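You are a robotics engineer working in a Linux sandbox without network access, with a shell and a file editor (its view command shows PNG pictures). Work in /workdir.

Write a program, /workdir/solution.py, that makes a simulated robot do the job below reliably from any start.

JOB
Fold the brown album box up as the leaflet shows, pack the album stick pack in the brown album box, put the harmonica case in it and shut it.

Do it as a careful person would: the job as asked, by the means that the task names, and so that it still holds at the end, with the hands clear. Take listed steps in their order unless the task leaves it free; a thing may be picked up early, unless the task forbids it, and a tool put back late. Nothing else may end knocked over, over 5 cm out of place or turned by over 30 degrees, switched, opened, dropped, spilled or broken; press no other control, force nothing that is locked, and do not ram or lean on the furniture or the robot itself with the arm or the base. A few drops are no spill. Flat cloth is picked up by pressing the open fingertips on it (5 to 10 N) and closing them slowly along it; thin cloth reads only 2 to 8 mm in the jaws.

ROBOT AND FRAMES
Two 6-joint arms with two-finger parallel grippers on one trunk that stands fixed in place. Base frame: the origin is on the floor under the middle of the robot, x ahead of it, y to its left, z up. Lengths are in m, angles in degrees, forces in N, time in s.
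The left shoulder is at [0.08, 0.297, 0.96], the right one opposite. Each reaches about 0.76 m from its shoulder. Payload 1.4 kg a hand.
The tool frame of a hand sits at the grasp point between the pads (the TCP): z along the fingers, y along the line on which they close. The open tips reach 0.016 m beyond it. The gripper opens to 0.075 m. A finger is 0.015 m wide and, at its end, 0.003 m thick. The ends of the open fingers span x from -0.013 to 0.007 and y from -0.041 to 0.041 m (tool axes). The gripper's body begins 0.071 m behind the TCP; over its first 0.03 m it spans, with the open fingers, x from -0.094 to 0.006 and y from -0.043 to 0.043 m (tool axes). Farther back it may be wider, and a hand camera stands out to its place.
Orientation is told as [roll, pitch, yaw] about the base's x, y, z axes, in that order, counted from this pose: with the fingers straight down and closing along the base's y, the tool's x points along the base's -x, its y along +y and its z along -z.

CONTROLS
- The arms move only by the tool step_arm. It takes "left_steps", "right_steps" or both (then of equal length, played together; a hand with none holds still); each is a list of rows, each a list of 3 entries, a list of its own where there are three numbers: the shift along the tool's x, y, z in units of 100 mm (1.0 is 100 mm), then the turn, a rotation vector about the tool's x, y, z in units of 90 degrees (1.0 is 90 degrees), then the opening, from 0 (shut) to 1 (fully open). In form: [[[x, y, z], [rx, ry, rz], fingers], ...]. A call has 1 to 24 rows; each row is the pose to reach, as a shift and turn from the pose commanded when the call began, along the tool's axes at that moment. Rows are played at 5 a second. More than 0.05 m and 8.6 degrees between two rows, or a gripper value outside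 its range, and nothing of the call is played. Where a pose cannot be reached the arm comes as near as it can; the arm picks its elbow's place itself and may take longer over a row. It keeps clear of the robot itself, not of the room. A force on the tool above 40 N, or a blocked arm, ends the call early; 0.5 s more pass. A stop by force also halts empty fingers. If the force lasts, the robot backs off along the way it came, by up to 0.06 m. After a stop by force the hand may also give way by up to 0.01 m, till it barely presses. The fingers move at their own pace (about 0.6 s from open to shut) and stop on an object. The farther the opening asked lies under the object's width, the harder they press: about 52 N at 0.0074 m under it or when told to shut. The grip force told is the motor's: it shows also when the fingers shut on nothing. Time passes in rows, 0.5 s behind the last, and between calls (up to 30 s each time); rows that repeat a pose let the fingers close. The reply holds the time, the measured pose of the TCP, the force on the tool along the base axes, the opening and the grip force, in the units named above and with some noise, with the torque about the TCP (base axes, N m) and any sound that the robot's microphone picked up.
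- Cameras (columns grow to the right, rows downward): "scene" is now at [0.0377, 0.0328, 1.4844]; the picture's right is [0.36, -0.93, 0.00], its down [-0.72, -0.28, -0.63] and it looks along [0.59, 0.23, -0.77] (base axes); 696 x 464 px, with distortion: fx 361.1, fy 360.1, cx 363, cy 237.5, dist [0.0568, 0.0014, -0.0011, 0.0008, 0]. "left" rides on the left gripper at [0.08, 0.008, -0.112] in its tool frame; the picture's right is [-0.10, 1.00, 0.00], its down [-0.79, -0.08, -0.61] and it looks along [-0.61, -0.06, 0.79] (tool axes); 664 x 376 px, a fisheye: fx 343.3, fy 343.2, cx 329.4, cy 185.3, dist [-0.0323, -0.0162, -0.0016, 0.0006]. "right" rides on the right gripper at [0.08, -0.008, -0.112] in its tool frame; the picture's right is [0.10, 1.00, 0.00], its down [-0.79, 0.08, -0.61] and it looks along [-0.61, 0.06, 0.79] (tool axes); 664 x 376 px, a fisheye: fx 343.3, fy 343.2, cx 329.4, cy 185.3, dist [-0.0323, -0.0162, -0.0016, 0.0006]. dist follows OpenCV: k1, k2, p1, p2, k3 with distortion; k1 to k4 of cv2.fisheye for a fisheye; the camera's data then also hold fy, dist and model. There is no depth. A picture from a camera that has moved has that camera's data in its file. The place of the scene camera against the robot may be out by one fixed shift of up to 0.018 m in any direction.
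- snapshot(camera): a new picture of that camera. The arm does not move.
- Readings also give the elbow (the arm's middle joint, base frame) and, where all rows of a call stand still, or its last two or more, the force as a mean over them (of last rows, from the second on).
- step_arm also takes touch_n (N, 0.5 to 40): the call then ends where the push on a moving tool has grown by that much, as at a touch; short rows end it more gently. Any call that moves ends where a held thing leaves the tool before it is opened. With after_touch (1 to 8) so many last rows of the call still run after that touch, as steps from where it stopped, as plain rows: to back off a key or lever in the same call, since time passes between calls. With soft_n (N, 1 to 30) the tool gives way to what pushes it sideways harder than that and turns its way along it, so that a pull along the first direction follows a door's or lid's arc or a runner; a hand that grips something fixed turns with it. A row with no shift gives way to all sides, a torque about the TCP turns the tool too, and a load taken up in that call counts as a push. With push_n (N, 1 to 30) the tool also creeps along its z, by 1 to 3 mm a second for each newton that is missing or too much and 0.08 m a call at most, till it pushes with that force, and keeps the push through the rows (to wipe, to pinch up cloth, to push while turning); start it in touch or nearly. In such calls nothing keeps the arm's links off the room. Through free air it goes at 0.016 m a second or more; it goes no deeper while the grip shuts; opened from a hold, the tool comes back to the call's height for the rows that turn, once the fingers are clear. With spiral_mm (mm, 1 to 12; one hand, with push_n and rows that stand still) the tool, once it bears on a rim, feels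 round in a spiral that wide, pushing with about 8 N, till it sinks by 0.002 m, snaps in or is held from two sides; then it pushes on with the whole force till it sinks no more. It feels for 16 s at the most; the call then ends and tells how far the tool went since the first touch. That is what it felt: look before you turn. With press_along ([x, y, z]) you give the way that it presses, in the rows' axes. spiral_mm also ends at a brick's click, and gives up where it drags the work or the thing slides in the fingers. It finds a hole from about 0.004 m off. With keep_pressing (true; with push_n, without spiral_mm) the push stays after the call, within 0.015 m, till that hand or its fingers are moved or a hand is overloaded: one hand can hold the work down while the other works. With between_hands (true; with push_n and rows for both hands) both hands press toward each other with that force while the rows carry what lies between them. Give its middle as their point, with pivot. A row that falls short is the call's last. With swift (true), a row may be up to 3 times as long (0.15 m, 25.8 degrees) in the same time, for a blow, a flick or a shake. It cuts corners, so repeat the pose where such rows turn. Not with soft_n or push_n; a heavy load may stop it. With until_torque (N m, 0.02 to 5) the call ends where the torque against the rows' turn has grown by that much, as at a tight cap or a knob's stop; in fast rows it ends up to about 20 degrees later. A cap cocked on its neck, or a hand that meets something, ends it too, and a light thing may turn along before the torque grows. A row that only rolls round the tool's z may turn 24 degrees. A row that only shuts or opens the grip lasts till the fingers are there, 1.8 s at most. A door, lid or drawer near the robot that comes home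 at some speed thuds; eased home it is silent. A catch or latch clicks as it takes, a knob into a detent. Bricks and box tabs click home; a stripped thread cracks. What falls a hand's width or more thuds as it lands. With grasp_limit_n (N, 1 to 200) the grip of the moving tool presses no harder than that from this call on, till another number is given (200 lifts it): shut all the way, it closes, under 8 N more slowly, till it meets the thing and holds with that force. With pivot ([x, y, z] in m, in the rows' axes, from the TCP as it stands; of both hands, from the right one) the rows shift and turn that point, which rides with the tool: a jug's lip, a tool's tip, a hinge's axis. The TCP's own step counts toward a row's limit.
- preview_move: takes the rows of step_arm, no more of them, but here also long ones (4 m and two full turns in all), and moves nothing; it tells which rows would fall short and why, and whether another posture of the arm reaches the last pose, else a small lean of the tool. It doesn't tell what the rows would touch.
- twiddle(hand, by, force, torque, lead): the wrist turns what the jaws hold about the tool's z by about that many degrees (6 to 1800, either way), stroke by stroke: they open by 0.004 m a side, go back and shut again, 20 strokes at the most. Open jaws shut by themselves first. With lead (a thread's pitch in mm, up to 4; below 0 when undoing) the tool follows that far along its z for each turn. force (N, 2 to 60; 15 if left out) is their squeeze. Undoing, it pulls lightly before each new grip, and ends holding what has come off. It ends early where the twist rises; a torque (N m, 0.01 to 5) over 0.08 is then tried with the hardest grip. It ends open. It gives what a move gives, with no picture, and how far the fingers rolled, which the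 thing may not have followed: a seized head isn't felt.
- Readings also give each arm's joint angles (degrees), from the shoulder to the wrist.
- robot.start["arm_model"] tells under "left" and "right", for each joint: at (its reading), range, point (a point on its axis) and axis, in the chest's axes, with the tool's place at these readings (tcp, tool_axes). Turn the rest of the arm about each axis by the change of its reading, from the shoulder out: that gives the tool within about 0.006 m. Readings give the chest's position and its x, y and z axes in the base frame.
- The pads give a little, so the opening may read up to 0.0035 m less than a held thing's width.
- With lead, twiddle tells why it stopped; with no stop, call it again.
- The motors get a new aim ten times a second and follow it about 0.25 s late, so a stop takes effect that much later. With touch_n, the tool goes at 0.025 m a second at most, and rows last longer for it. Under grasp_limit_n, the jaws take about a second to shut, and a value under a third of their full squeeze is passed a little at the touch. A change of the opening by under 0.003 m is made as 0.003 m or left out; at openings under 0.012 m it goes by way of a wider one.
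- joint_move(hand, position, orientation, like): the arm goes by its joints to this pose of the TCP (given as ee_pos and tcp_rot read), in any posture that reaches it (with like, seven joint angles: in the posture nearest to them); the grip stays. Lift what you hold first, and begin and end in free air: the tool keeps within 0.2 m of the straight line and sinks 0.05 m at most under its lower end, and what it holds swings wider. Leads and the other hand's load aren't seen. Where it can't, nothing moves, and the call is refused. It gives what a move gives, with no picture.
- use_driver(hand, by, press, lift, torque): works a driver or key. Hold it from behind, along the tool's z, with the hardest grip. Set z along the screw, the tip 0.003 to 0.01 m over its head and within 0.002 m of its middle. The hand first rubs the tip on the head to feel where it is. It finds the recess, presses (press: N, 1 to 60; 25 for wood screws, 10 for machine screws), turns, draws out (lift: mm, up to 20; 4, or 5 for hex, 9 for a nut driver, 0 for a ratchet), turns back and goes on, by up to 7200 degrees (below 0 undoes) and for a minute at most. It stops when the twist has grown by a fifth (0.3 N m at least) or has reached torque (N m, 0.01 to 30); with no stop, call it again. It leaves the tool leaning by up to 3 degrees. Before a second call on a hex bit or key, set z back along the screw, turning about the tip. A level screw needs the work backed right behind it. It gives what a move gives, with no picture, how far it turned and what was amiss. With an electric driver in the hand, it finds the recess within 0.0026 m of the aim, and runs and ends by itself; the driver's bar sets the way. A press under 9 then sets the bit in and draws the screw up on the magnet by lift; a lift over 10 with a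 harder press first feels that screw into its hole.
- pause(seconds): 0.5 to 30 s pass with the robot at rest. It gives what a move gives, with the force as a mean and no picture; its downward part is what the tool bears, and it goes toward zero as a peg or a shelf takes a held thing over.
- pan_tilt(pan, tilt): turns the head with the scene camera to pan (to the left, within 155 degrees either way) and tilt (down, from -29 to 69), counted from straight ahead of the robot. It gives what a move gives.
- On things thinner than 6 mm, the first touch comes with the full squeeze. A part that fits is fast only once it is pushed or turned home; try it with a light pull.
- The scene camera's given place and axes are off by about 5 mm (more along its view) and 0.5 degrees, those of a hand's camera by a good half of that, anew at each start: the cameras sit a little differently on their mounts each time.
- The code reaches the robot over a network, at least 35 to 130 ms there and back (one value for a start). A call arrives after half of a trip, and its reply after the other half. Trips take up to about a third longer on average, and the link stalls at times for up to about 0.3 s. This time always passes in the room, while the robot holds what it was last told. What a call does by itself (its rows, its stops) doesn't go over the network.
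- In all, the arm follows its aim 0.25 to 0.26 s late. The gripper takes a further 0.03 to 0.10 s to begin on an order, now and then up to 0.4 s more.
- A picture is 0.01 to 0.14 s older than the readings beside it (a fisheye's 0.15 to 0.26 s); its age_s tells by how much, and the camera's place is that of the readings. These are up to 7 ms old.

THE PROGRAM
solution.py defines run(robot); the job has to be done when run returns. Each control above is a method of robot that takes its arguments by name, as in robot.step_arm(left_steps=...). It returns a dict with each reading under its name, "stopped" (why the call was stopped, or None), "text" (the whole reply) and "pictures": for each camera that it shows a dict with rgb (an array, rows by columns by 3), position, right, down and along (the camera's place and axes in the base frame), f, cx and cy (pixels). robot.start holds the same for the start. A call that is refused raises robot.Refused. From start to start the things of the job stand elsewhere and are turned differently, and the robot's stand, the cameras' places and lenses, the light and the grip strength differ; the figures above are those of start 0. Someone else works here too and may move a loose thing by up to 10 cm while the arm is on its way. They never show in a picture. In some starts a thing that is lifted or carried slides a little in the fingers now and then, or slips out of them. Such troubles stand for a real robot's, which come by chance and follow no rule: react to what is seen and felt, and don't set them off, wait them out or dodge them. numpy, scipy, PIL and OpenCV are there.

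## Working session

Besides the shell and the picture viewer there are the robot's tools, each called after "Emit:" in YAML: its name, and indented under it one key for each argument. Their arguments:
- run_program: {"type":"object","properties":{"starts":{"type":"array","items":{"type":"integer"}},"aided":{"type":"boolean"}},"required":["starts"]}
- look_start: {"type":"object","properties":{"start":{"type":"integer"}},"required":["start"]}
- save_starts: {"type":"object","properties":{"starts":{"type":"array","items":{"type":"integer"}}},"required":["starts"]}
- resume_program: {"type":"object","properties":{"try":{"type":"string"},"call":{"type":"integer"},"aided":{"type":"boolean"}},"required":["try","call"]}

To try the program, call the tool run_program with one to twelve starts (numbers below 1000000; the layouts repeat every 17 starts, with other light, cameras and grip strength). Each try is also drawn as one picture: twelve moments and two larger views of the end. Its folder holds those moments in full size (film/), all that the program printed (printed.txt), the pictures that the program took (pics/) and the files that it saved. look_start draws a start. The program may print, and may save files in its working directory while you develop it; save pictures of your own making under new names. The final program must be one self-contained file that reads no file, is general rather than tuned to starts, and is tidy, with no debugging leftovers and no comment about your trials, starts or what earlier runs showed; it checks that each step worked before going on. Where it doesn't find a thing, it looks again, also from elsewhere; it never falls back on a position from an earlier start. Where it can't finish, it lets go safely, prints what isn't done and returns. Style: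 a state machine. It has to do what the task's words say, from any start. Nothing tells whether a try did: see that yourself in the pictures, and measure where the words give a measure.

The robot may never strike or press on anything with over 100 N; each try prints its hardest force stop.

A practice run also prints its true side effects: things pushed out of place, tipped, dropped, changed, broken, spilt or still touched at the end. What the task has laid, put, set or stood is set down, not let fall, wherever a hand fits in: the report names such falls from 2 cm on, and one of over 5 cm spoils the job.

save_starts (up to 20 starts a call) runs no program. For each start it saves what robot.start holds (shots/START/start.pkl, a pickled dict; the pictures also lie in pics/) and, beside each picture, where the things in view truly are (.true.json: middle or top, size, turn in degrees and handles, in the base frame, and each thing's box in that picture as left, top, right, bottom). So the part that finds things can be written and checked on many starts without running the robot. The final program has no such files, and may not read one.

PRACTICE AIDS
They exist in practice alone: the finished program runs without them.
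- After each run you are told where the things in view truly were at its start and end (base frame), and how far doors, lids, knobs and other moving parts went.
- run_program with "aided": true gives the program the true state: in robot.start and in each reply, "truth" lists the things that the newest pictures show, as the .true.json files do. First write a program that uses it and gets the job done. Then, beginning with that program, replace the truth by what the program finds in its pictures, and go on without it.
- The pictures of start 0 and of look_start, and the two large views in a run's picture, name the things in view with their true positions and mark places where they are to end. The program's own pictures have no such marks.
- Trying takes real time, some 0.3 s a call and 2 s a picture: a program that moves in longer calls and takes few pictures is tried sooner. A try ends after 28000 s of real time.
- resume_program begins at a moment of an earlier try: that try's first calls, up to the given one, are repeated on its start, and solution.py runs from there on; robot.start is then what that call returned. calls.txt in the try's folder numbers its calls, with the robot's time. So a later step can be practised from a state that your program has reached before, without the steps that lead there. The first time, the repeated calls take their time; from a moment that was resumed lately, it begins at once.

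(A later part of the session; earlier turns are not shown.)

```bash
cd /workdir/dev; cat src/70_job.py; cat x2.py
```

```text
# ---------------------------------------------------------------- the job

EARS = ("front ear L", "front ear R", "back ear L", "back ear R")


class Job(Bench):
    """The states of the job. Each does one piece of work, looks at what came of it and names the next state."""

    # What is left to do in each state, and how often it may be entered.
    STATES = {
        "survey": ("find the blank and the items", 4),
        "calibrate": ("measure the hands against the blank", 1),
        "sides": ("fold the sides up", 18),
        "ears": ("turn the ears in", 14),
        "front": ("roll the front wall over the ears", 4),
        "click": ("press the front wall's tabs home", 5),
        "pack": ("pack the items", 12),
        "fetch": ("draw an item nearer", 8),
        "wings": ("fold the lid's wings and flap", 18),
        "lid": ("shut the lid", 4),
    }

    def __init__(self, robot):
        super().__init__(robot)
        self.goals = {}         # how far each crease is to be overbent next time
        self.steps = {}
        flips, leans = (1, -1), (0, 10, -10, 20, -20)
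        for crease in ("side L", "side R"):
            self.steps[crease] = [Role(ROOT, Folder, [crease], (0, 25, -25), flips, leans)]
        for crease in EARS:
            self.steps[crease] = [Role(ROOT, EarTurner, [crease], flips, (0, 20, 40))]
        self.steps["front"] = [Role(["left"], Pitcher, *Pitcher.WAYS), Role(["right"], Roller, *Roller.WAYS)]
        self.steps["click"] = [Role(ROOT, Clicker, *Clicker.WAYS)]
        for crease, along in (("wing R", -15), ("wing L", 15), ("flap", 0)):
            self.steps[crease] = [Role(ROOT, Folder, [crease], [along], flips, leans)]
        self.steps["lid"] = [Role(["left"], Closer, *Closer.WAYS), Role(["right"], Tucker, *Tucker.WAYS)]

    def ahead(self, step):
        """The roles of this step and of those that follow it."""
        return list(self.steps.values())[list(self.steps).index(step):][:7]

    # -- finding things

    def survey(self, attempt):
        for arm in self.arms.values():
            self.park(arm)
        self.rig.call("pan_tilt", pan=(20, 5, 35, 15)[attempt], tilt=(52, 48, 55, 42)[attempt])
        self.rig.call("pause", seconds=0.5)
        view, belief = self.rig.view("scene"), self.belief
        chart = Chart(WORKSPACE, 0.75, 0.005)
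        blank = Chart((0, 0), 0.37, 0.005).fill(CARD.slabs(CARD.frames((0, 0, 0), {})), 0.02)
        footing, _ = chart.search(chart.warp(belief.camera(view)[0], view.card), blank, 180)
        belief.reset(belief.part["box"], [*footing.place[:2] * 1000, footing.turn], (30, 30, 5))
        x, cov, share = belief.fit_card(view, belief.x, (5, 3, 3))
        if share < 0.55:
            return "survey"
        belief.x, belief.cov = x, cov
        self.overview = view
        return "calibrate" if self.map_table() else "survey"

    def map_table(self):
        """Reads the table, the leaflet and the items from the head's picture."""
        camera, items = self.belief.camera(self.overview)[0], packing_list()
        table, leaflet = find_table_and_leaflet(self.overview, camera, self.belief.frames())
        if table is None or not all(item.find(self.overview, camera, table) for item in items):
            return False
        self.site, self.loose = Site(table, leaflet), items
        return True

    def calibrate(self, attempt):
        for hand in ("right", "left"):
            arm, seen = self.call_on(hand), 0
            for place, lean, roll, bank in (((-10, 30, 150), 10, 0, 0), ((-30, -20, 110), 20, 70, 10),
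                                            ((-20, 60, 120), 0, -70, -10), ((-10, -40, 90), 30, -20, 0)):
                at = on_card(self.belief.frames(), *place)
                away = (at - ROOT[hand]) * (1, 1, 0)
                at += unit(away) * (np.clip(np.linalg.norm(away), 0.3, 0.47) - np.linalg.norm(away))
                pose = Pose(at, rot(unit(away) * bank) @ facing(bearing(away), lean, roll), FULL_OPEN)
                if self.site.room(hand, [pose])[0] > 5:
                    self.travel(arm, pose)
                    view = self.rig.view(hand)
                    if not seen:
                        self.belief.fit_fingers(view)
                    seen += locate(self.belief, view, span=0.06, turn=8)
            if not seen:
                raise Trouble(f"the {hand} hand's camera does not find the blank")
        self.belief.reset(self.belief.part["jitter"], 0, Belief.JITTER)
        self.map_table()
        self.planner, self.overview = Planner(self.site, self.belief.box), None
        return "sides"

    def sight(self, item, arm, pose):
        """Measures an item with a hand's camera; tells whether it lay where it was thought to."""
        before = item.footing
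        self.travel(arm, pose)
        for name in (arm.hand, "scene"):
            view = self.rig.view(name)
            if item.find(view, self.belief.camera(view)[0], self.site.table):
                item.footing = Footing(item.footing.place, before.turn + wrap(item.footing.turn - before.turn, 180))
                return name != "scene" and np.linalg.norm(item.footing.place - before.place) < 0.02 \
                    and abs(item.footing.turn - before.turn) < 12
            self.park(arm)
        for pan, tilt in ((-10, 45), (40, 55), (10, 62)):
            self.rig.call("pan_tilt", pan=pan, tilt=tilt)
            self.rig.call("pause", seconds=0.5)
            view = self.rig.view("scene")
            if item.find(view, self.belief.camera(view)[0], self.site.table):
                return False
        raise Trouble(f"the {item.name} is not to be seen")

    # -- folding

    def fold(self, crease, overbend):
        """Gives a short panel the one stroke that suits how far up it stands."""
        (arm, way), = self.make_room(self.ahead(crease))
        stroke, angle = self.get_ready(arm, Folder, way), self.angle(crease)
        if stroke.edge_height(angle) < 9:
            stroke.lift(arm, angle)
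            self.touched(**{crease: (0, angle + 10, 45)})
        elif angle < 38:
            stroke.scoop(arm, angle)
            self.touched(**{crease: (0, 54, 75)})
        else:
            goal = stroke.iron(arm, angle, self.goals.get(crease, overbend))
            self.touched(**{crease: (angle - 5, 85, 110)})
        self.get_ready(arm, Folder, way)
        if angle >= 38:
            self.goals[crease] = min(goal + np.clip(1.6 * (88 - self.angle(crease)), 4, 20), 172)

    def sides(self, attempt):
        for crease in ("side L", "side R"):
            if self.angle(crease) < 83:
                self.fold(crease, 143)
                return "sides"
        return "ears"

    def ears(self, attempt):
        for crease in EARS:
            least, overbend = (79, 148) if crease.startswith("front") else (83, 158)
            if self.angle(crease) < least and self.goals.get(crease, 0) < 180:
                if crease.startswith("back") and self.angle("front") < 45 and self.route_for(self.ahead(crease))[1] < 6:
                    continue        # there is room for this ear only once the front is folded
                (arm, way), = self.make_room(self.ahead(crease))
                self.look(arm, EarTurner(self.belief.frames(), *way).vantage(self.angle(crease)))
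                goal = min(self.goals.get(crease, overbend), 166)
                EarTurner(self.belief.frames(), *way).swing(arm, self.angle(crease), goal)
                self.touched(**{crease: (0, 85, 110)})
                self.look(arm, EarTurner(self.belief.frames(), *way).vantage(85))
                self.goals[crease] = self.goals.get(crease, overbend) + 9 * (self.angle(crease) > 65)
                return "ears"
        return "front" if self.angle("front") < 45 else "pack"

    def front(self, attempt):
        (holder, grip), (arm, way) = self.make_room(self.ahead("front"))
        self.park(holder)
        roller = self.get_ready(arm, Roller, way)
        self.travel(arm, roller.pose((170, 170), 0, -30, 0))
        hold, roller = self.get_ready(holder, Pitcher, grip), Roller(self.belief.frames(), *way)
        hold.take(holder)
        roller.raise_wall(arm, holder, hold)
        roller.roll(arm, Roller.OVER + Roller.DOWN)
        roller.lock(arm)
        self.travel(arm, roller.pose((120, 150), 0, -30, WIDE))
        hold.origin = holder.here().at - (hold.pose(0).at - hold.origin)
        hold.leave(holder)
        for crease, angle in (("top", 78), ("inner", 102), ("side L", 89), ("side R", 90), *((e, 90) for e in EARS[:2])):
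            self.belief.reset(self.belief.slot(crease), angle, 2)
        self.touched(front=(40, 90, 92), back=(0, 8, 20))
        self.park(holder)
        self.get_ready(arm, Roller, way)
        if self.angle("front") < 82:
            raise Trouble("the front wall has sprung back")
        return "click"

    def click(self, attempt):
        if self.rig.clicks >= 2:
            self.belief.reset([self.belief.slot("top"), self.belief.slot("inner")], (86, 94), 1)
            return "ears"
        (arm, way), = self.make_room(self.ahead("click"))
        clicker = self.get_ready(arm, Clicker, way)
        arm.glide(clicker.pose(10))
        for press in (4, 10, 16, 20):
            arm.glide(clicker.pose(press=press), speed=0.02, dwell=2)
            if self.rig.clicks >= 2:
                break
        clicker.leave(arm)
        self.touched()
        self.get_ready(arm, Clicker, way)
        return "click"

    # -- packing

    def grasps(self, item, hand, lean):
        """The room that a hand with this lean has at an item, and the footing from which it has the most."""
        packer, rated = Packer(self.belief.frames(), item, 0, lean), []
        for turn in (0, 180):
            footing = Footing(item.footing.place, item.footing.turn + turn)
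            low = packer.pose(footing, 0, 16)
            rated.append((min(self.site.room(hand, [low, packer.pose(footing, 60, 16)])[0],
                              self.leeway(low.tcp, low.R, low.width, item) + 4), footing))
        return max(rated, key=lambda r: r[0])

    def pack(self, attempt):
        if not self.loose:
            return "wings"
        item = self.loose[0]
        role = Role(ROOT, Packer, [item], *Packer.WAYS)
        role.options = [(hand, way) for hand, way in role.options if self.grasps(item, hand, way[2])[0] > 6]
        if not role.options or self.planner.chart(role).max() < 6:
            return "fetch"
        (arm, way), = self.make_room([[role]] + self.ahead("wing R"))
        packer = self.get_ready(arm, Packer, way)
        item.footing = self.grasps(item, arm.hand, packer.lean)[1]
        if not self.sight(item, arm, packer.pose(item.footing, 60, WIDE)):
            return "pack"
        self.watcher = None
        if packer.take(arm) and packer.carry(arm, self.obstacles(item)):
            item.footing = packer.berth
        packer.release(arm)
        self.sight(item, arm, packer.pose(item.footing, 90, WIDE))
        corners = abs((item.corners() - on_card(self.belief.frames(), 0, 0, 0)) @ self.belief.frames()[0][0]) * 1000
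        if (corners.max(0)[:2] < (86, 68)).all():
            self.loose.remove(item)
        self.touched()
        return "pack"

    def fetch(self, attempt):
        item = self.loose[0]
        rated = []
        for hand, (lean, roll) in product(ROOT, Puller.WAYS):
            puller, start = Puller(hand, item, lean, roll), item.footing.place
            low = puller.pose(start, press=4)
            room = min(self.site.room(hand, [low, puller.pose(start, 35)])[0], self.leeway(low.tcp, low.R, 0, item))
            if room > 2:
                goal, worth = self.clear_spot(puller)
                rated.append((worth + 6 * min(room, 10) - lean / 4, puller, goal))
        if not rated:
            raise Trouble(f"the {item.name} is out of reach")
        _, puller, goal = max(rated, key=lambda r: r[0])
        arm, start = self.call_on(puller.hand), item.footing.place
        outlook = ROOT[arm.hand] + unit((start - ROOT[arm.hand]) * (1, 1, 0)) * min(
            np.linalg.norm((start - ROOT[arm.hand])[:2]) - 0.04, 0.56)
        pose = Pose((*outlook[:2], TABLE + 0.11), facing(bearing(start - ROOT[arm.hand]), 25), FULL_OPEN)
        if self.sight(item, arm, pose):
            self.travel(arm, puller.pose(item.footing.place, 35))
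            puller.draw(arm, goal)
            item.footing = Footing(goal, item.footing.turn)
            self.sight(item, arm, Pose(goal + EZ * 0.11, facing(bearing(goal - ROOT[arm.hand]), 10), FULL_OPEN))
        return "pack"

    def clear_spot(self, puller):
        """The best place to which an item can be drawn, and its worth."""
        item, root, things = puller.item, ROOT[puller.hand], self.obstacles(puller.item)[:, :2]
        start, rim = item.footing.place, item.top()[::2] - item.footing.place
        goals = start + [(*polar(r, a), 0) for r in np.arange(0.04, 0.3, 0.025) for a in range(0, 360, 15)]
        reach, apart = np.linalg.norm((goals - root)[:, :2], axis=1), cKDTree(things)
        clear = apart.query((np.linspace(start, goals, 9)[:, :, None] + rim)[..., :2])[0].min(-1)
        clear = np.minimum(clear, self.site.clearance(np.linspace(start, goals, 9)) - 0.06)
        worth = 1000 * (np.minimum(clear[-1], 0.045) * 3 + np.minimum(self.site.inside_edge(goals), 0.1) * 2
                        - np.maximum(abs(reach - 0.41) - 0.05, 0) - np.linalg.norm(goals - start, axis=1) / 10)
        worth -= 1000 * ((clear.min(0) < np.minimum(clear[0] - 0.003, 0.015)) | (self.site.inside_edge(goals) < 0.05))
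        for i in np.argsort(-worth)[:40]:
            if self.site.room(puller.hand, [puller.pose(goals[i], up) for up in (0, 50)])[0] > 4:
                return goals[i], worth[i]
        return start, -1000

    # -- shutting

    def wings(self, attempt):
        for crease, least in (("wing R", 38), ("wing L", 38), ("flap", 38), ("wing L", 87), ("wing R", 87)):
            if self.angle(crease) < least:
                self.fold(crease, 164)
                return "wings"
        return "lid"

    def lid(self, attempt):
        (closer, reach), (arm, way) = self.make_room(self.ahead("lid"))
        self.park(closer)
        self.look(arm, Tucker(self.belief.frames(), *way).pose((10, 120), 0, 0, WIDE))
        self.travel(arm, Tucker(self.belief.frames(), *way).aside())
        self.look(closer, Closer(self.belief.frames(), *reach).pose((200, 120), 0, -15, WIDE))
        lid, tucker = Closer(self.belief.frames(), *reach), Tucker(self.belief.frames(), *way)
        self.travel(closer, lid.outline[0])
        arm.glide(tucker.hold(40), tucker.hold(10))
        arm.glide(tucker.hold(press=12), speed=0.02)
        lid.sweep(closer)
        arm.glide(tucker.pose((15, 66), 0, -40, 0), tucker.aside())
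        for total in (143, 150, lid.AJAR, lid.AJAR):
            self.rig.follow({closer: lid.on_lid(total)})
        tucker.tuck(arm, closer, lid, lid.AJAR)
        closer.glide(lid.on_lid(174, press=3), lid.on_lid(180, press=5), speed=0.04)
        closer.glide(lid.tip((-48, 58), -33, 72), lid.tip((-48, 130), -33, 72), speed=0.04)
        self.belief.reset([self.belief.slot(c) for c in ("back", "wing L", "wing R")], (90, 90, 90), 2)
        self.touched(lid=(0, 89, 92), flap=(20, 88, 100))
        self.park(closer)
        self.look(arm, Tucker(self.belief.frames(), *way).pose((10, 140), 0, 0, WIDE))
        self.park(arm)
        if self.angle("back") + self.angle("lid") < 174 or self.angle("flap") < 75:
            raise Trouble("the lid is not shut")
        return "done"

    def let_go(self):
        """Opens both hands where they are, and takes them up and away."""
        for arm in self.arms.values():
            here, arm.lead = arm.here(), np.zeros(3)
            loose = here.but(width=min(here.width + 0.02, FULL_OPEN))
            arm.glide(loose, dwell=3, grasp_limit_n=200)
            arm.glide(loose.but(at=here.at + EZ * max(0, TABLE + 0.1 - here.at[2])))
        for arm in self.arms.values():
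            self.park(arm)

    def work(self, state="survey"):
        entered = dict.fromkeys(self.STATES, 0)
        try:
            while state != "done":
                if entered[state] == self.STATES[state][1]:
                    raise Trouble("it did not come right in several tries")
                entered[state] += 1
                state = getattr(self, state)(entered[state] - 1)
            print("The box is folded, packed and shut.")
        except (Trouble, self.rig.robot.Refused) as trouble:
            left = [task for task, _ in list(self.STATES.values())[list(self.STATES).index(state):]]
            print(f"Stopped, as {trouble}. Not done: {'; '.join(left)}.")
            self.let_go()


def run(robot):
    Job(robot).work()
def run(robot):
    job = Job(robot); D['rig'] = rig = job.rig; L, Rr = job.arms['left'], job.arms['right']; rng = np.random.default_rng(1); out = []
    job.park(Rr)
    for k in range(14):
        head = rng.uniform(-110, 90); Rl = rot(EY * rng.uniform(-20, 10)) @ rot(EX * rng.uniform(-20, 20)) @ facing(head)
        pose = Pose((rng.uniform(.36, .44), rng.uniform(0.05, 0.2), 0.88), Rl, rng.choice([0, 0, 0.06]))
        if joint_room('left', pose.tcp, pose.R) < 6: continue
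        job.travel(L, pose); p0, R0 = Rr.command
        for j in range(60):
            R = rot(EY * rng.uniform(-30, 15)) @ rot(EX * rng.uniform(-15, 35)) @ facing(rng.uniform(-80, 150))
            goal = L.command[0] + rng.uniform(-1, 1, 3) * (0.04, 0.02, 0) + EZ * rng.uniform(-0.03, 0.08); start = goal + (*polar(0.26, rng.uniform(-140, -70)), 0)
            if min(joint_room('right', goal, R), joint_room('right', start, R)) < 6: continue
            rows = [[((p - p0) @ R0 * 10).tolist(), (rotvec(R0.T @ R) / 90).tolist(), 1.0] for p in (start, goal)]
            try: t = robot.preview_move(right_steps=rows)['text']
            except robot.Refused as e: t = 'refused ' + str(e)
            out.append((L.command, L.read(), L.width, start, goal, R, t))
    pickle.dump(out, open('prev.pkl', 'wb'))
    for o in out[:4]: P(o[-1])
    P(len(out))
```

```bash
cd /workdir/dev; cat dbg.py; python3 - <<'E'
import pickle,re,collections
o=pickle.load(open('../runs/054_start10/prev.pkl','rb'))
c=collections.Counter(re.sub(r'[\d.]+','#',x[-1])[:200] for x in o)
for k,v in c.most_common(): print(v,k)
print(o[0][-1]); print(o[5][-1])
E
```

```text
# ---- development helpers
import json, pickle, os, time, sys, io, base64, zlib, traceback
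np.set_printoptions(precision=1, suppress=True, linewidth=220)
LOG = open('log.txt', 'w') if os.path.exists('solution.py') and not os.path.exists('dev') else None
OPT = dict(stop=None, mirror=False, save=True)
CKS = {}
def P(*a): print(*a, file=LOG, flush=True)
TN = {'left side':'side L','right side':'side R','left front ear':'front ear L','right front ear':'front ear R','left back ear':'back ear L','right back ear':'back ear R','front wall':'front','wall top':'top','inner wall':'inner','back wall':'back','lid':'lid','lid flap':'flap','left lid wing':'wing L','right lid wing':'wing R'}
def things(tr):
    if not tr: return {}
    tr = tr['things'] if isinstance(tr, dict) else tr
    return {t['name'].replace('brown album box', '').strip() or 'box': t for t in tr}
def short(n): return ''.join(w[0] for w in n.split()) if ' ' in n else n
PIV = {'lid flap': (0, 283.7), 'wall top': (0, -130.6), 'front wall': (0, -81.7), 'back wall': (0, 81.7), 'lid': (0, 130.6), 'left side': (-96.6, 0), 'right side': (96.6, 0)}
def truepose(T):
    ks = [k for k in PIV if k in T and abs(T[k]['pivot'][2] - 0.7415) < 0.0016]
    A = np.array([(0, 0)] + [PIV[k] for k in ks]) @ [1, 1j]; Bq = np.array([T['box']['centre'][:2]] + [T[k]['pivot'][:2] for k in ks]) @ [1e3, 1e3j]
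    z = ((Bq - Bq.mean()) * np.conj(A - A.mean())).sum() + 6000 * np.exp(1j * T['box']['yaw'] * RAD); z /= abs(z); c = Bq.mean() - z * A.mean()
    return np.array([c.real, c.imag, np.angle(z) / RAD])
def tangles(T): return {TN[k]: t['now'] for k, t in T.items() if k in TN}
def bstate(b): return ' '.join('%s=%.0f' % (short(k), a) for k, a in b.angles().items() if abs(a) > 0.7) + ' box%s' % b.box
def overlay(b, view, sc=1, x=None):
    im = cv2.resize(view.picture['rgb'][:, :, ::-1], None, fx=sc, fy=sc, interpolation=cv2.INTER_CUBIC); cam = b.camera(view, x)[0]
    m = cv2.resize(view.blind.astype(np.uint8), None, fx=sc, fy=sc); cv2.drawContours(im, cv2.findContours(m, cv2.RETR_LIST, cv2.CHAIN_APPROX_NONE)[0], -1, (255, 0, 0), 1)
    for f, col in ((CARD.contours, (0, 0, 255)), (CARD.rims, (0, 255, 0))):
        for p in f(b.frames(x), cam)[1]: cv2.circle(im, tuple(np.round(((p+.5)*sc-.5)*16).astype(int)), 10, col, -1, cv2.LINE_AA, 4)
    return im if view.name == 'scene' else cv2.rotate(im, cv2.ROTATE_180)
D = dict(n=0, T={}, shown={}, bad=0, rig=None, box=None, share=0)
def caller():
    f = sys._getframe(2); names = []; me = arm = None
    while f:
        n = f.f_code.co_name
        if n not in ('call', 'play', 'move', 'glide', 'follow', '_counted', 'view', '<listcomp>', 'work', 'run', 'wrapped') and not (n == 'swing' and isinstance(f.f_locals.get('self'), Arm)):
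            if not names: me, arm = f.f_locals.get('self'), f.f_locals.get('arm')
            names.append(n)
        f = f.f_back
    return names[0] if names else '', me, arm
_call = Rig.call
def _counted(self, control, **k):
    D['rig'] = self; D['n'] += 1; r = _call(self, control, **k); T = things(r.get('truth')); D['T'].update(T); D['fresh'] = T
    D['pending'] = (D['n'], control, caller(), [h for h in ROOT if h + '_steps' in k], r)
    if control != 'step_arm': flush(self)
    return r
def flush(self):
    if not D.get('pending'): return
    n, control, (name, me, arm), hands, r = D.pop('pending'); s = ''; T = D['fresh']
    for h in hands:
        a = self.arms[h]; w = a.width; s += ' ' + h[0].upper()
        if isinstance(me, Straddle) and (a is arm): s += ' B(%.0f,%.0f) A(%.0f,%.0f) th%.0f' % (*me.measure(a, -w * 500), *me.measure(a, w * 500), rotvec(a.tool()[1] @ me.upright.T) @ me.axis)
        elif name not in ('travel',): F = self.belief.frames(); s += ' (%.0f,%.0f,%.0f)' % tuple((a.here().at - F[1][0]) @ F[0][0] * 1e3)
        s += ' w%.0f' % (w * 1e3) + (' g%.0f' % r[h + '_grip_force'] if r[h + '_grip_force'] > 2 else '')
    for k, v in sorted(tangles(T).items()):
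        if abs(v - D['shown'].get(k, 0)) > 1.4: s += ' %s=%.0f' % (short(k), v); D['shown'][k] = v
    if 'box' in T:
        c = np.array([*np.array(T['box']['centre']) * 1e3, T['box']['yaw'], T['box']['tilt']])
        if D['box'] is None or abs(c - D['box']).max() > 1.9: s += ' box(%.0f,%.0f,%.0f' % (c[0], c[1], c[3]) + (',t%.0f)' % c[4] if c[4] > 1 else ')'); D['box'] = c
    if r['stopped']: s += ' STOP ' + ('left-tool' if 'held thing' in r['stopped'] else r['stopped'][:80])
    for l in r['text'].split('\n'):
        if 'out of reach' in l or 'heard' in l: s += ' !' + l.replace('out of reach, approached as far as the arm can', 'OOR')[:110]; D['bad'] += 'reach' in l
    if s or control not in ('snapshot', 'pause'): P('%d %s%s' % (n, name if control == 'step_arm' else control, s))
    if D['bad'] > 12: raise SystemExit
Rig.call = _counted
_play = Rig.play
def _flushed(self, plans, **o):
    try: return _play(self, plans, **o)
    finally: flush(self)
_counted0 = _counted
def _counted(self, control, **k):
    if D.get('pending'): flush(self)
    return _counted0(self, control, **k)
_flushed.__code__ = _flushed.__code__.replace(co_name='play'); Rig.play = _flushed; Rig.call = _counted
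_fit = Belief.fit_card
def _fit_card(self, *a):
    r = _fit(self, *a); D['share'] = r[2]; return r
Belief.fit_card = _fit_card
def dump_view(view, name, **k):
    if OPT['save']: pickle.dump(dict(name=view.name, pic={**view.picture, 'rgb': cv2.imencode('.png', view.picture['rgb'])[1]}, arms=view.arms, T=dict(D['T']), fresh=list(D['fresh']), **k), open('%s%04d.pkl' % (name, D['n']), 'wb'))
_locate = locate
def locate(belief, view, unsure=None, span=0.03, turn=4):
    dump_view(view, 'v', x=belief.x.copy(), cov=belief.cov.copy(), mount=belief.mount, unsure=dict(unsure or {}), span=span, turn=turn); t0 = time.process_time()
    ok = _locate(belief, view, unsure, span, turn); T = D['T']; s = ''; A = belief.angles()
    if 'box' in T: s = 'dbox%s' % (belief.box - truepose(T)); s += ''.join(' %s=%.0f/%.0f' % (short(k), A[k], v) for k, v in tangles(T).items() if abs(A[k] - v) > 2 or k in (unsure or {}))
    else: s = bstate(belief)
    P('%d LOOK %s %s %.2f %s' % (D['n'], view.name[0], 'ok' if ok else 'FAIL', D['share'], s))
    if OPT['mirror'] and 'box' in T:
        for k, v in tangles(T).items():
            if abs(A[k] - v) > 2.5 or not ok: belief.reset(belief.slot(k), v, 1)
        if ok and abs(belief.box - truepose(T) - D.setdefault('off', belief.box - truepose(T))).max() < 9: D['off'] = belief.box - truepose(T)
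        elif 'off' in D: belief.reset(belief.part['box'], truepose(T) + D['off'], (1.5, 1.5, .5)); P('  box mirrored'); return True
    return ok
_find = Item.find
def _item_find(self, view, camera, table):
    ok = _find(self, view, camera, table); t = D['T'].get(self.name); b = D['rig'].belief
    if view.name != 'scene': dump_view(view, 'i', x=b.x.copy(), cov=b.cov.copy(), mount=b.mount, item=self.name, table=(table.place, table.turn))
    P('%d ITEM %s %s %s' % (D['n'], self.name[:5], view.name[0], 'no' if not ok else '%s %.0f' % (self.footing.place[:2] * 1e3, self.footing.turn)), 'true %s %.0f' % (np.array(t['centre']) * 1e3, t['yaw']) if t else '')
    return ok
Item.find = _item_find
_room = Bench.make_room
def _make_room(self, steps):
    t0 = time.process_time(); r = _room(self, steps); P('ROOM', [(a.hand[0], [getattr(x, 'name', x) for x in w], '%.0f' % role.best(self.site, [self.belief.box])[0]) for (a, w), role in zip(r, steps[0])], self.belief.box); return r
Bench.make_room = _make_room
_place = Planner.route
def _placed(self, *a):
    t0 = time.process_time(); r = _place(self, *a); P('PLACE', a[1], '->', r[0][-1], len(r[0]), '%.0f' % r[1], 'cpu %.0f' % (time.process_time() - t0)); return r
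Planner.route = _placed
class Saver(pickle.Pickler):
    def persistent_id(self, o):
        if isinstance(o, type) and globals().get(o.__name__) is o: return o.__name__
        if o is D['rig'].robot: return 'ROBOT'
        if o is D['rig'].reply: return 'REPLY'
        if isinstance(o, np.ndarray) and o.size > 2000 and len(o) != len(D['rig'].belief.x): return 'NONE'
def checkpoint(job, state):
    if getattr(job, 'overview', None) is not None: return
    f = io.BytesIO(); Saver(f).dump((job, state, {k: D[k] for k in ('n', 'shown', 'box', 'T')}, D.get('off'))); open('ck%04d.bin' % D['n'], 'wb').write(pickle.dumps((job.rig.reply['time'], job.rig.reply['left_ee_pos'], zlib.compress(f.getvalue()))))
def wrap_state(name):
    method = getattr(Job, name)
    def wrapped(self, attempt):
        if name == OPT['stop']: P('STOPPED before', name); raise SystemExit
        if self.planner: checkpoint(self, name)
        P('== %s %d call %d t=%.0f %s' % (name, attempt, D['n'], self.rig.reply['time'], ' '.join('%s=%.0f' % (short(k), v) for k, v in sorted(tangles(D['T']).items()) if abs(v) > 1.5) if not attempt else ''))
        try: return method(self, attempt)
        except Trouble as t: P('TROUBLE', t); raise
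    setattr(Job, name, wrapped)
for _n in Job.STATES: wrap_state(_n)
def run(robot):
    key = sorted(CKS, key=lambda k: abs(k[0] - robot.start['time']) + 300 * abs(k[1] - robot.start['left_ee_pos'][0])) if robot.start['time'] > 1 else []
    if key: P('resumed', key[0], robot.start['time'], robot.start['left_ee_pos'][0])
    try:
        if not key: job = Job(robot); D['rig'] = job.rig; D['T'].update(things(robot.start.get('truth'))); job.work()
        else:
            class Loader(pickle.Unpickler):
                def persistent_load(self, k): return robot if k == 'ROBOT' else robot.start if k == 'REPLY' else None if k == 'NONE' else globals()[k]
            old, state, d, off = Loader(io.BytesIO(zlib.decompress(base64.b64decode(CKS[key[0]])))).load(); D.update(d, rig=old.rig)
            if off is not None: D['off'] = off
            job = Job.__new__(Job); _init = Bench.__init__; Bench.__init__ = lambda *a: None; job.__init__(robot); Bench.__init__ = _init
            vars(job).update({k: v for k, v in vars(old).items() if k != 'steps'}); job.planner = Planner(job.site, job.belief.box); job.work(state)
        P('END t=%.0f' % job.rig.reply['time'], ' '.join('%s=%.0f' % (short(k), v) for k, v in sorted(tangles(D['T']).items())))
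    except SystemExit: P('EXIT')
    except Exception: P(traceback.format_exc()[-900:]); print('exception')
53 right hand would fall short: row # (row #: the arm would meet the other arm; short by # m and # degrees; no clear posture reaches the last pose from here)
48 right hand would fall short: row # (row #: the arm would meet the other arm; short by # m and # degrees; no clear posture reaches the last pose from here; it does with the tool turned by [#, #, #] deg
40 every row is in reach
29 right hand would fall short: row # (row #: the arm would meet the other arm; short by # m and # degrees; no clear posture reaches the last pose from here; it does with the tool turned by [#, -#, -#] d
28 right hand would fall short: row # (row #: the arm would meet the other arm; short by # m and # degrees; no clear posture reaches the last pose from here; it does with the tool turned by [#, -#, #] de
18 right hand would fall short: row #, # (row #: joint # at its end (# is at the shoulder); short by # m and # degrees; no clear posture reaches the last pose from here; it does with the tool turned by [
9 right hand would fall short: row # (row #: the arm would meet the other arm; short by # m and # degrees; no clear posture reaches the last pose from here; it does with the tool turned by [-#, -#, -#] 
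6 right hand would fall short: row #, # (row #: the arm would meet the robot's body; short by # m and # degrees; no clear posture reaches the last pose from here; it does with the tool turned by [#, -#,
5 right hand would fall short: row #, # (row #: joint #, # at its end (# is at the shoulder); short by # m and # degrees; no clear posture reaches the last pose from here; it does with the tool turned b
4 right hand would fall short: row # (row #: the arm would meet the other arm; short by # m and # degrees; another posture of the arm reaches the last pose)
3 right hand would fall short: row #, # (row #: joint # at its end (# is at the shoulder); short by # m and # degrees; no clear posture reaches the last pose from here)
3 right hand would fall short: row #, # (row #: the arm would meet the robot's body; short by # m and # degrees; no clear posture reaches the last pose from here; it does with the tool turned by [#, #, 
3 right hand would fall short: row #, # (row #: the arm would meet the robot's body; short by # m and # degrees; another posture of the arm reaches the last pose)
1 right hand would fall short: row #, # (row #: the arm would meet the robot's body; short by # m and # degrees; no clear posture reaches the last pose from here; it does with the tool turned by [-#, #,
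1 right hand would fall short: row #, # (row #: joint #, # at its end (# is at the shoulder); short by # m and # degrees; no clear posture reaches the last pose from here)
1 right hand would fall short: row # (row #: the arm would meet the other arm; short by # m and # degrees; no clear posture reaches the last pose from here; it does with the tool turned by [-#, #, #] de
1 right hand would fall short: row # (row #: the arm would meet the other arm; short by # m and # degrees; no clear posture reaches the last pose from here; it does with the tool turned by [#, #, -#] de
1 right hand would fall short: row #, # (row #: joint # at its end (# is at the shoulder); short by # m and # degrees; another posture of the arm reaches the last pose)
1 right hand would fall short: row # (row #: the arm would meet the robot's body; short by # m and # degrees; another posture of the arm reaches the last pose)
every row is in reach
right hand would fall short: row 2 (row 2: the arm would meet the other arm; short by 0.013 m and 0.0 degrees; no clear posture reaches the last pose from here; it does with the tool turned by [14.0, 3.0, 5.0] degrees about the base axes)
```

```bash
cd /workdir/dev; cat > t_col2.py <<'E'
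exec(open('lib.py').read())
o=pickle.load(open('../runs/054_start10/prev.pkl','rb'))
rows=[]
for Lc,Lr,Lw,start,goal,R,t in o:
    m=re.search(r'fall short: row 2 \(row 2: the arm would meet the other arm; short by ([\d.]+) m and ([\d.]+) deg',t)
    if m:
        s=float(m.group(1)); p=goal+unit(start-goal)*s; rows.append((Lc,Lr,Lw,p,R,1,s,float(m.group(2))))
    elif t.startswith('every'): rows.append((Lc,Lr,Lw,goal,R,0,0,0))
def gap(a,b):
    (m,r),(n,s)=a,b
    d=cdist(m,n)-r[:,None]-s; i=np.unravel_index(d.argmin(),d.shape); return d.min()*1e3,i
if __name__=='__main__':
  for hit in (1,0):
    g=[(gap(hand_balls(*Lc,Lw),hand_balls(p,R,.075)),s,a,Lw) for Lc,Lr,Lw,p,R,h,s,a in rows if h==hit]
    v=np.array([x[0][0] for x in g]); print(hit,len(v),np.percentile(v,[0,5,25,50,75,95,100]))
    if hit:
        import collections
        d=collections.defaultdict(list)
        for x in g: d[tuple(int(k) for k in x[0][1])].append(round(x[0][0]))
        for k in sorted(d): print(k,sorted(d[k]))
        print(sorted(set(x[2] for x in g)))
E
python3 t_col2.py
```

```text
1 173 [-52.9 -41.6 -28.9 -18.5  -8.4  13.4  22.6]
(3, 1) [1]
(4, 0) [-10, 10]
(4, 2) [-28, -17, -13, -12, 9, 9]
(4, 3) [18]
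(4, 4) [-51, -23, -17, 5]
(4, 5) [-18, -8, 5]
(4, 6) [-48, -40, -30, -28, -27, -26, -18]
(5, 0) [-25, -18]
(5, 2) [-35, -35, -30, -19, -17, -17, -1, 8]
(5, 3) [-26, -26, -24, -16, 0]
(5, 4) [-23, -20, -13, -13, -11, -10, -9, -2, -1, 6, 6, 19, 19]
(5, 5) [-48, -38, -32, -29, -23, -14, -9, -9, -5, -4, 0]
(5, 6) [-34, -28, -27, -19, -15, -15, -10, -9, 13, 14]
(5, 7) [-34, -27]
(5, 8) [-17]
(6, 0) [-17]
(7, 0) [-1]
(7, 1) [-21]
(7, 2) [-27, -25, -24, -21, -18, -17, -15, -13, -12]
(7, 3) [-1]
(7, 4) [-53, -37, -36, -32, -24, -18, -16, 13]
(7, 5) [14]
(7, 6) [-14]
(8, 2) [-39, -33, -10]
(8, 3) [-9]
(8, 4) [-41, -39, -38, -25, -22, -20, -3]
(8, 5) [-36, -33, -33, -33, -14, -13, -10]
(8, 6) [-49, -43, -42, -41, -40, -37, -30, -29, -28, -27, -26, -25, -24, -23]
(8, 7) [-43, -41, -38, -34, -33, -28, -26]
(8, 8) [-33, -26, -24, -12, -10, -7]
(8, 9) [-39, -37, -33, -29, -29, -28, -26, -26, -19, -15, -14, -3, -1, 16, 23]
(9, 4) [-7, 2, 10]
(9, 5) [-2, 0, 3, 3, 4, 6]
(9, 8) [-44, -26, -3, 10, 18]
[0.0]
0 40 [-52.9 -38.6 -32.3 -25.6 -14.3  -2.1   7.7]
```

```bash
cd /workdir/dev; cat > t_col3.py <<'E'
exec(open('lib.py').read())
o=pickle.load(open('../runs/054_start10/prev.pkl','rb'))
rows=[]
for Lc,Lr,Lw,start,goal,R,t in o:
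    m=re.search(r'fall short: row 2 \(row 2: the arm would meet the other arm; short by ([\d.]+) m and ([\d.]+) deg',t)
    if m: rows.append((Lc,Lr,Lw,start,goal,R,float(m.group(1))))
    elif t.startswith('every'): rows.append((Lc,Lr,Lw,start,goal,R,0))
def gap(a,b):
    (m,r),(n,s)=a,b
    d=cdist(m,n)-r[:,None]-s; i=np.unravel_index(d.argmin(),d.shape); return d.min()*1e3,i
if __name__=='__main__':
  print(sorted(round(r[-1]*1e3) for r in rows))
  for Lc,Lr,Lw,start,goal,R,s in rows:
    if s==0:
        g=gap(hand_balls(*Lc,Lw),hand_balls(goal,R,.075)); print('%.0f'%g[0],tuple(map(int,g[1])),Lw,(goal-Lc[0])@Lc[1]*1e3, end=' | ')
E
python3 t_col3.py; grep -n "Belief\b" src/30_est.py | head -3; sed -n 1,60p src/30_est.py
```

```text
[0, 0, 0, 0, 0, 0, 0, 0, 0, 0, 0, 0, 0, 0, 0, 0, 0, 0, 0, 0, 0, 0, 0, 0, 0, 0, 0, 0, 0, 0, 0, 0, 0, 0, 0, 0, 0, 0, 0, 0, 4, 4, 5, 8, 8, 10, 11, 12, 12, 13, 13, 14, 16, 17, 17, 17, 18, 18, 19, 19, 20, 20, 21, 21, 22, 23, 25, 26, 26, 27, 28, 28, 30, 34, 34, 34, 34, 34, 34, 34, 35, 35, 37, 38, 38, 38, 39, 41, 41, 41, 41, 42, 43, 44, 44, 44, 45, 50, 51, 51, 51, 52, 53, 55, 55, 55, 56, 56, 56, 56, 56, 58, 58, 58, 59, 60, 61, 61, 61, 61, 62, 62, 63, 63, 63, 64, 65, 65, 66, 73, 74, 75, 75, 76, 78, 78, 80, 81, 81, 84, 85, 85, 86, 87, 87, 91, 91, 94, 95, 97, 97, 99, 99, 99, 102, 102, 103, 103, 104, 107, 107, 107, 109, 110, 110, 110, 110, 110, 111, 114, 115, 116, 116, 116, 117, 117, 121, 121, 121, 122, 124, 126, 126, 128, 128, 128, 130, 131, 132, 132, 134, 134, 139, 140, 141, 142, 142, 144, 145, 146, 147, 150, 152, 152, 153, 155, 156, 157, 158, 159, 166, 174, 191]
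-24 (7, 2) 0.0601 [ 13.1 -26.4 -45.7] | -33 (8, 8) 0.0601 [-25.3  12.    2.3] | -23 (7, 6) 0.0601 [-21.7  -0.   23.1] | -25 (5, 4) 0.0601 [-22.4 -14.7   0.5] | -34 (8, 5) 0.0601 [29.6 11.6 11.9] | -13 (7, 5) 0.0601 [ 15.1 -17.1  -4.9] | -11 (7, 6) 0.0601 [ 0.8 -3.9  3.8] | -15 (8, 5) 0.0601 [ 18.3 -11.5  19.2] | -12 (7, 2) 0.0 [-13.3 -28.5  -9.1] | -38 (8, 9) 0.0 [-20.    7.1   8.8] | -8 (8, 8) 0.0 [-23.6  11.7  16.2] | -39 (8, 7) 0.0 [ 19.4  23.  -79.3] | -28 (8, 6) 0.0 [  0.3  -6.1 -30.2] | -37 (8, 7) 0.0 [  9.2  -8.5 -71.7] | -41 (8, 8) 0.0 [16.9 -3.3  0.8] | -19 (8, 8) 0.0 [ 20.6 -28.4 -30.3] | -26 (4, 6) 0.0 [-30.    3.9 -42.8] | -27 (6, 8) 0.0598 [-16.2   2.   33. ] | -53 (5, 6) 0.0598 [-12.3  -4.3 -23.8] | -36 (8, 8) 0.0 [ 28.9   2.9 -14.3] | -33 (7, 2) 0.0 [ 15.5  -5.8 -47.6] | -26 (8, 9) 0.0 [11.9  6.5 -6.6] | -14 (6, 2) 0.0 [ 26.9  18.6 -31.3] | -29 (8, 7) 0.0 [ 37.9   6.  -65.1] | 8 (3, 2) 0.0 [19.6 31.1 13.2] | -2 (5, 8) 0.0598 [-10.6 -32.7  -4.9] | -2 (8, 8) 0.0 [ 44.2 -11.6 -43.2] | -32 (8, 4) 0.0 [ 40.4   5.1 -24. ] | -14 (5, 0) 0.0 [-16.  -35.  -60.7] | -24 (8, 2) 0.0 [ 46.1  -0.8 -66.6] | -24 (7, 2) 0.0 [ 28.2 -13.4 -47.2] | -26 (7, 2) 0.0 [ 22.8  13.9 -54.6] | -18 (9, 8) 0.0 [-21.8  -7.6   0.5] | 1 (0, 1) 0.0 [28.8 20.6 15.1] | -28 (8, 9) 0.0 [29.4 14.1 10.1] | -24 (8, 7) 0.0 [ 17.9  21.4 -73.7] | -30 (8, 5) 0.0 [33.1 15.1 19.4] | -37 (8, 6) 0.0 [ 30.2  17.6 -20.9] | -7 (7, 6) 0.0 [-16.  -12.4 -44.4] | -32 (8, 6) 0.0601 [ 28.9  10.  -32.9] | 95:class Belief:


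# ---------------------------------------------------------------- pictures

def finger_outline(sign):
    """Points and directions along the contour of a fully open fingertip, in the tool frame."""
    corners = np.array([(-23.8, 37.8, -6), (-6, 37.8, 16), (5.4, 37.8, 16), (5.4, 40.7, 16), (5.4, 44.7, -6)])
    corners = corners * (1, sign, 1) / 1000
    shares = (np.linspace(0, 0.85, 9), np.linspace(0.2, 0.8, 7), np.linspace(0.4, 0.6, 3), np.linspace(0.12, 1, 12))
    steps = np.diff(corners, axis=0)
    return (np.vstack([c + np.outer(k, d) for c, d, k in zip(corners, steps, shares)]),
            np.vstack([np.tile(d, (len(k), 1)) for d, k in zip(steps, shares)]))


def paint_hull(mask, camera, corners):
    i, j = np.triu_indices(len(corners), 1)
    k = np.linspace(0, 1, 6)[:, None, None]
    points = (corners[i] * k + corners[j] * (1 - k)).reshape(-1, 3)
    points = points[(points - camera.place) @ camera.axes[2] > 0.005]
    if len(points) > 2:
        cv2.fillConvexPoly(mask, cv2.convexHull(camera.project(points).astype(np.int32)), 1)


def hand_hulls(width):
    w = width / 2
    finger = np.array([(0.006, w, 0.017), (-0.008, w, 0.017), (0.006, w + 0.003, 0.017), (-0.008, w + 0.003, 0.017),
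                       (0.006, w, -0.062), (-0.09, w, -0.062), (0.006, w + 0.019, -0.062), (-0.09, w + 0.01, -0.062)])
    reach = max(0.045, w + 0.02)
    body = np.array([(x, y, z) for x in (-0.094, 0.007) for y in (-reach, reach) for z in (-0.068, -0.1)])
    return [finger, finger * (1, -1, 1), body]


CUBE = np.array([(x, y, z) for x in (-1, 1) for y in (-1, 1) for z in (-1, 1)], float)
PLATFORM = (np.array([-0.3, -0.43, 0.80]), np.array([0.168, 0.43, 0.885]))


def best_along(strength, k, least):
    best = np.clip(np.argmax(strength * (1 - 0.3 * (k / (k[-1] + 0.5)) ** 2), 1), 1, len(k) - 2)
    a, b, c = (strength[np.arange(len(best)), best + i] for i in (-1, 0, 1))
    shift = k[best] + np.clip(0.25 * (a - c) / np.minimum(a - 2 * b + c, -1e-6), -0.5, 0.5)
    return shift, (b > least) & (a > 0) & (c > 0)


def step_along(image, blind, pixels, normals, reach, least):
    """For each pixel, how far along its normal the image falls most steeply, and whether it does at all."""
    k = np.arange(-reach - 2, reach + 2.01, 0.5)
    grid = pixels[:, None] + normals[:, None] * k[None, :, None]
    aside = (normals[:, ::-1] * (1.5, -1.5))[:, None]
    profile = (sample(image, grid) + sample(image, grid + aside) + sample(image, grid - aside)) / 3
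    fall = profile[:, :-6] - profile[:, 6:]
    return best_along(np.where(sample(blind, grid[:, 3:-3]) > 0, 0, fall), k[3:-3], least)


def ridge_along(image, blind, pixels, normals, reach, least):
    """For each pixel, how far along its normal the image has a ridge, and whether it has one at all."""
    k = np.arange(-reach - 5, reach + 5.01, 0.5)
    grid = pixels[:, None] + normals[:, None] * k[None, :, None]
    profile = np.mean([sample(image, grid + (normals[:, ::-1] * (s, -s))[:, None]) for s in (-4, -2, 0, 2, 4)], 0)
    rise = profile[:, 9:-9] - np.maximum(profile[:, :-18], profile[:, 18:])
    return best_along(np.where(sample(blind, grid[:, 9:-9]) > 0, 0, rise), k[9:-9], least)
```

```bash
cd /workdir/dev; cat > t_col4.py <<'E'
exec(open('t_col3.py').read().split("if __name__")[0])
def chain(hand,p,R,par):
    q=inverse(hand,p,R)[0]; _,_,pts,_=forward(hand,q)
    x1,z1,r1,x0,z0,r0,rw,rf=par
    k=np.linspace(0,1,9)[:,None]
    a=p+R@(x1/1e3,0,z1/1e3); b=p+R@(x0/1e3,0,z0/1e3)
    P_=np.vstack([a+(b-a)*k, pts[4]+(pts[3]-pts[4])*k, pts[3]+(pts[2]-pts[3])*k]); r=np.r_[r1+(r0-r1)*k[:,0],[rw]*9,[rf]*9]/1e3
    return P_,r
def res(par,which=0,show=False):
    out=[]
    for Lc,Lr,Lw,start,goal,R,s in rows:
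        p=goal+unit(start-goal)*s
        g,i=gap(chain('left',*(Lc,Lr)[which],par),chain('right',p,R,par))
        out.append(g if s else min(g,0))
        if show: print('%.0f/%.0f(%d,%d)'%(g,s*1e3,*i),end=' ')
    return np.array(out)
for which in (0,1):
  r=least_squares(res,[-44,-80,35,-44,-160,35,35,35],args=(which,),loss='soft_l1',f_scale=3,diff_step=0.01,max_nfev=30)
  print(which,r.x,np.percentile(r.fun,[0,5,25,50,75,95,100]))
res(r.x,1,True)
E
time python3 t_col4.py
```

```text
0 [ -42.2  -99.5   46.9  -43.8 -169.8   70.5   18.3   33.1] [-22.9 -15.   -5.4   0.    5.   42.7  95.4]
1 [ -41.1  -99.4   47.7  -44.2 -170.4   70.8   19.7   33.5] [-22.3 -16.6  -5.5   0.    5.   41.9  93.7]
6/0(8,2) -11/0(0,1) 9/17(8,3) 12/51(4,0) 0/13(4,0) -0/0(0,2) -1/0(0,0) 23/0(5,5) 1/0(3,0) -4/41(8,7) 14/0(0,1) 1/17(4,0) 5/13(6,0) 35/0(0,0) -2/21(5,0) 1/145(8,0) 5/132(8,0) -4/142(8,8) -3/64(7,8) -7/140(8,6) 27/131(8,3) 4/153(8,1) 0/94(8,2) -7/152(8,7) 6/128(8,0) 7/38(0,2) 91/157(8,7) -1/75(8,7) 5/128(8,5) -4/60(0,0) 4/116(8,0) 5/191(8,8) -1/56(7,8) -7/8(2,0) 87/147(6,8) 23/0(2,0) 38/86(8,8) -12/20(7,0) 0/25(8,0) 22/0(0,1) 56/53(0,0) 25/0(0,0) 31/0(7,0) 10/28(8,0) 43/0(2,0) 13/0(8,0) 66/0(0,0) 9/37(8,7) 23/35(4,0) 65/102(8,8) 3/34(8,0) 94/124(8,8) 14/35(8,4) 40/85(8,7) 69/0(3,0) -7/110(8,8) 51/45(0,0) -6/58(8,2) -10/0(3,0) -11/44(2,0) 3/34(1,0) 1/107(8,8) -3/63(5,0) -14/18(0,2) 6/97(2,0) 0/99(8,4) 2/91(6,0) -17/23(0,0) 4/109(8,2) -0/28(4,0) -4/39(2,0) -13/97(5,0) 7/116(8,8) -1/95(8,4) -1/121(7,8) 33/174(8,3) 1/117(8,3) -5/107(8,8) 9/116(8,0) 6/158(8,8) -9/126(8,0) -10/146(8,8) 1/104(8,8) 12/166(8,7) 85/144(8,5) -5/81(8,0) -7/134(8,7) -6/110(8,8) -6/110(8,5) -1/110(8,5) -10/155(8,8) -7/63(8,4) 3/117(8,4) -17/34(8,8) -6/63(8,3) -6/5(7,8) 15/87(8,6) -17/43(8,8) -14/74(8,7) -6/76(8,8)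 -16/132(8,5) -1/80(8,1) -4/128(8,2) -2/0(4,8) 10/21(3,8) 17/111(8,2) -10/44(8,1) 1/103(8,0) -2/59(8,6) 1/41(0,0) 11/152(8,8) 3/85(6,8) -1/62(8,4) 15/110(8,0) -21/41(1,0) -3/87(8,8) 1/42(7,8) -9/65(0,0) -13/61(6,2) 8/51(8,1) -5/99(8,7) 3/19(7,0) -21/11(0,0) -3/78(6,8) 8/121(8,0) 3/115(8,0) -21/0(1,0) 6/73(1,0) 13/103(7,0) 3/50(8,4) 3/34(8,2) -18/26(0,0) 24/0(0,0) 5/61(8,0) -11/18(7,8) -3/0(8,1) -15/19(8,0) 1/38(8,5) -8/4(6,0) 2/61(8,5) 4/34(8,1) -3/0(3,0) -18/17(7,8) -0/0(3,0) -1/55(8,8) -17/27(1,2) 40/52(8,8) 11/51(7,0) 51/34(8,6) 31/34(4,0) 3/8(8,0) 11/0(8,0) 33/0(0,0) -12/0(23,18) -0/159(8,7) -6/126(8,6) -10/58(8,8) -20/91(8,8) 15/107(8,0) -8/142(8,8) 4/114(8,0) 2/150(8,0) -10/139(8,8) -18/75(8,6) 10/84(23,8) -7/99(8,4) 7/156(8,8) -6/141(8,0) -0/121(8,4) -1/20(8,7) 74/0(5,0) 15/0(7,0) 4/14(8,6) 29/44(8,6) -2/38(8,0) 5/0(8,0) -0/10(4,0) -2/0(8,0) 4/30(8,6) 32/56(8,3) 16/0(8,0) 10/0(4,0) 19/0(0,0) -10/4(8,8) 67/122(8,8) 32/102(8,8) 56/0(0,0) 37/0(8,8) 21/0(8,0) -3/26(8,0) -12/0(8,8) 58/134(8,8) 21/130(8,8) -1/56(8,8) -3/66(8,0) 45/56(2,0) 32/62(8,0) -0/41(8,0) 3/22(8,0) -2/12(8,6) 27/78(8,0) -9/16(8,6) 1/61(8,2) 63/0(3,0) -7/0(8,4) 2/65(8,5) 3/81(8,8) 46/0(5,0) 18/56(23,8) -9/55(8,6) -5/58(8,1) -22/12(8,4) -5/55(8,8) 
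real	0m10.858s
user	0m11.017s
sys	0m0.040s
```

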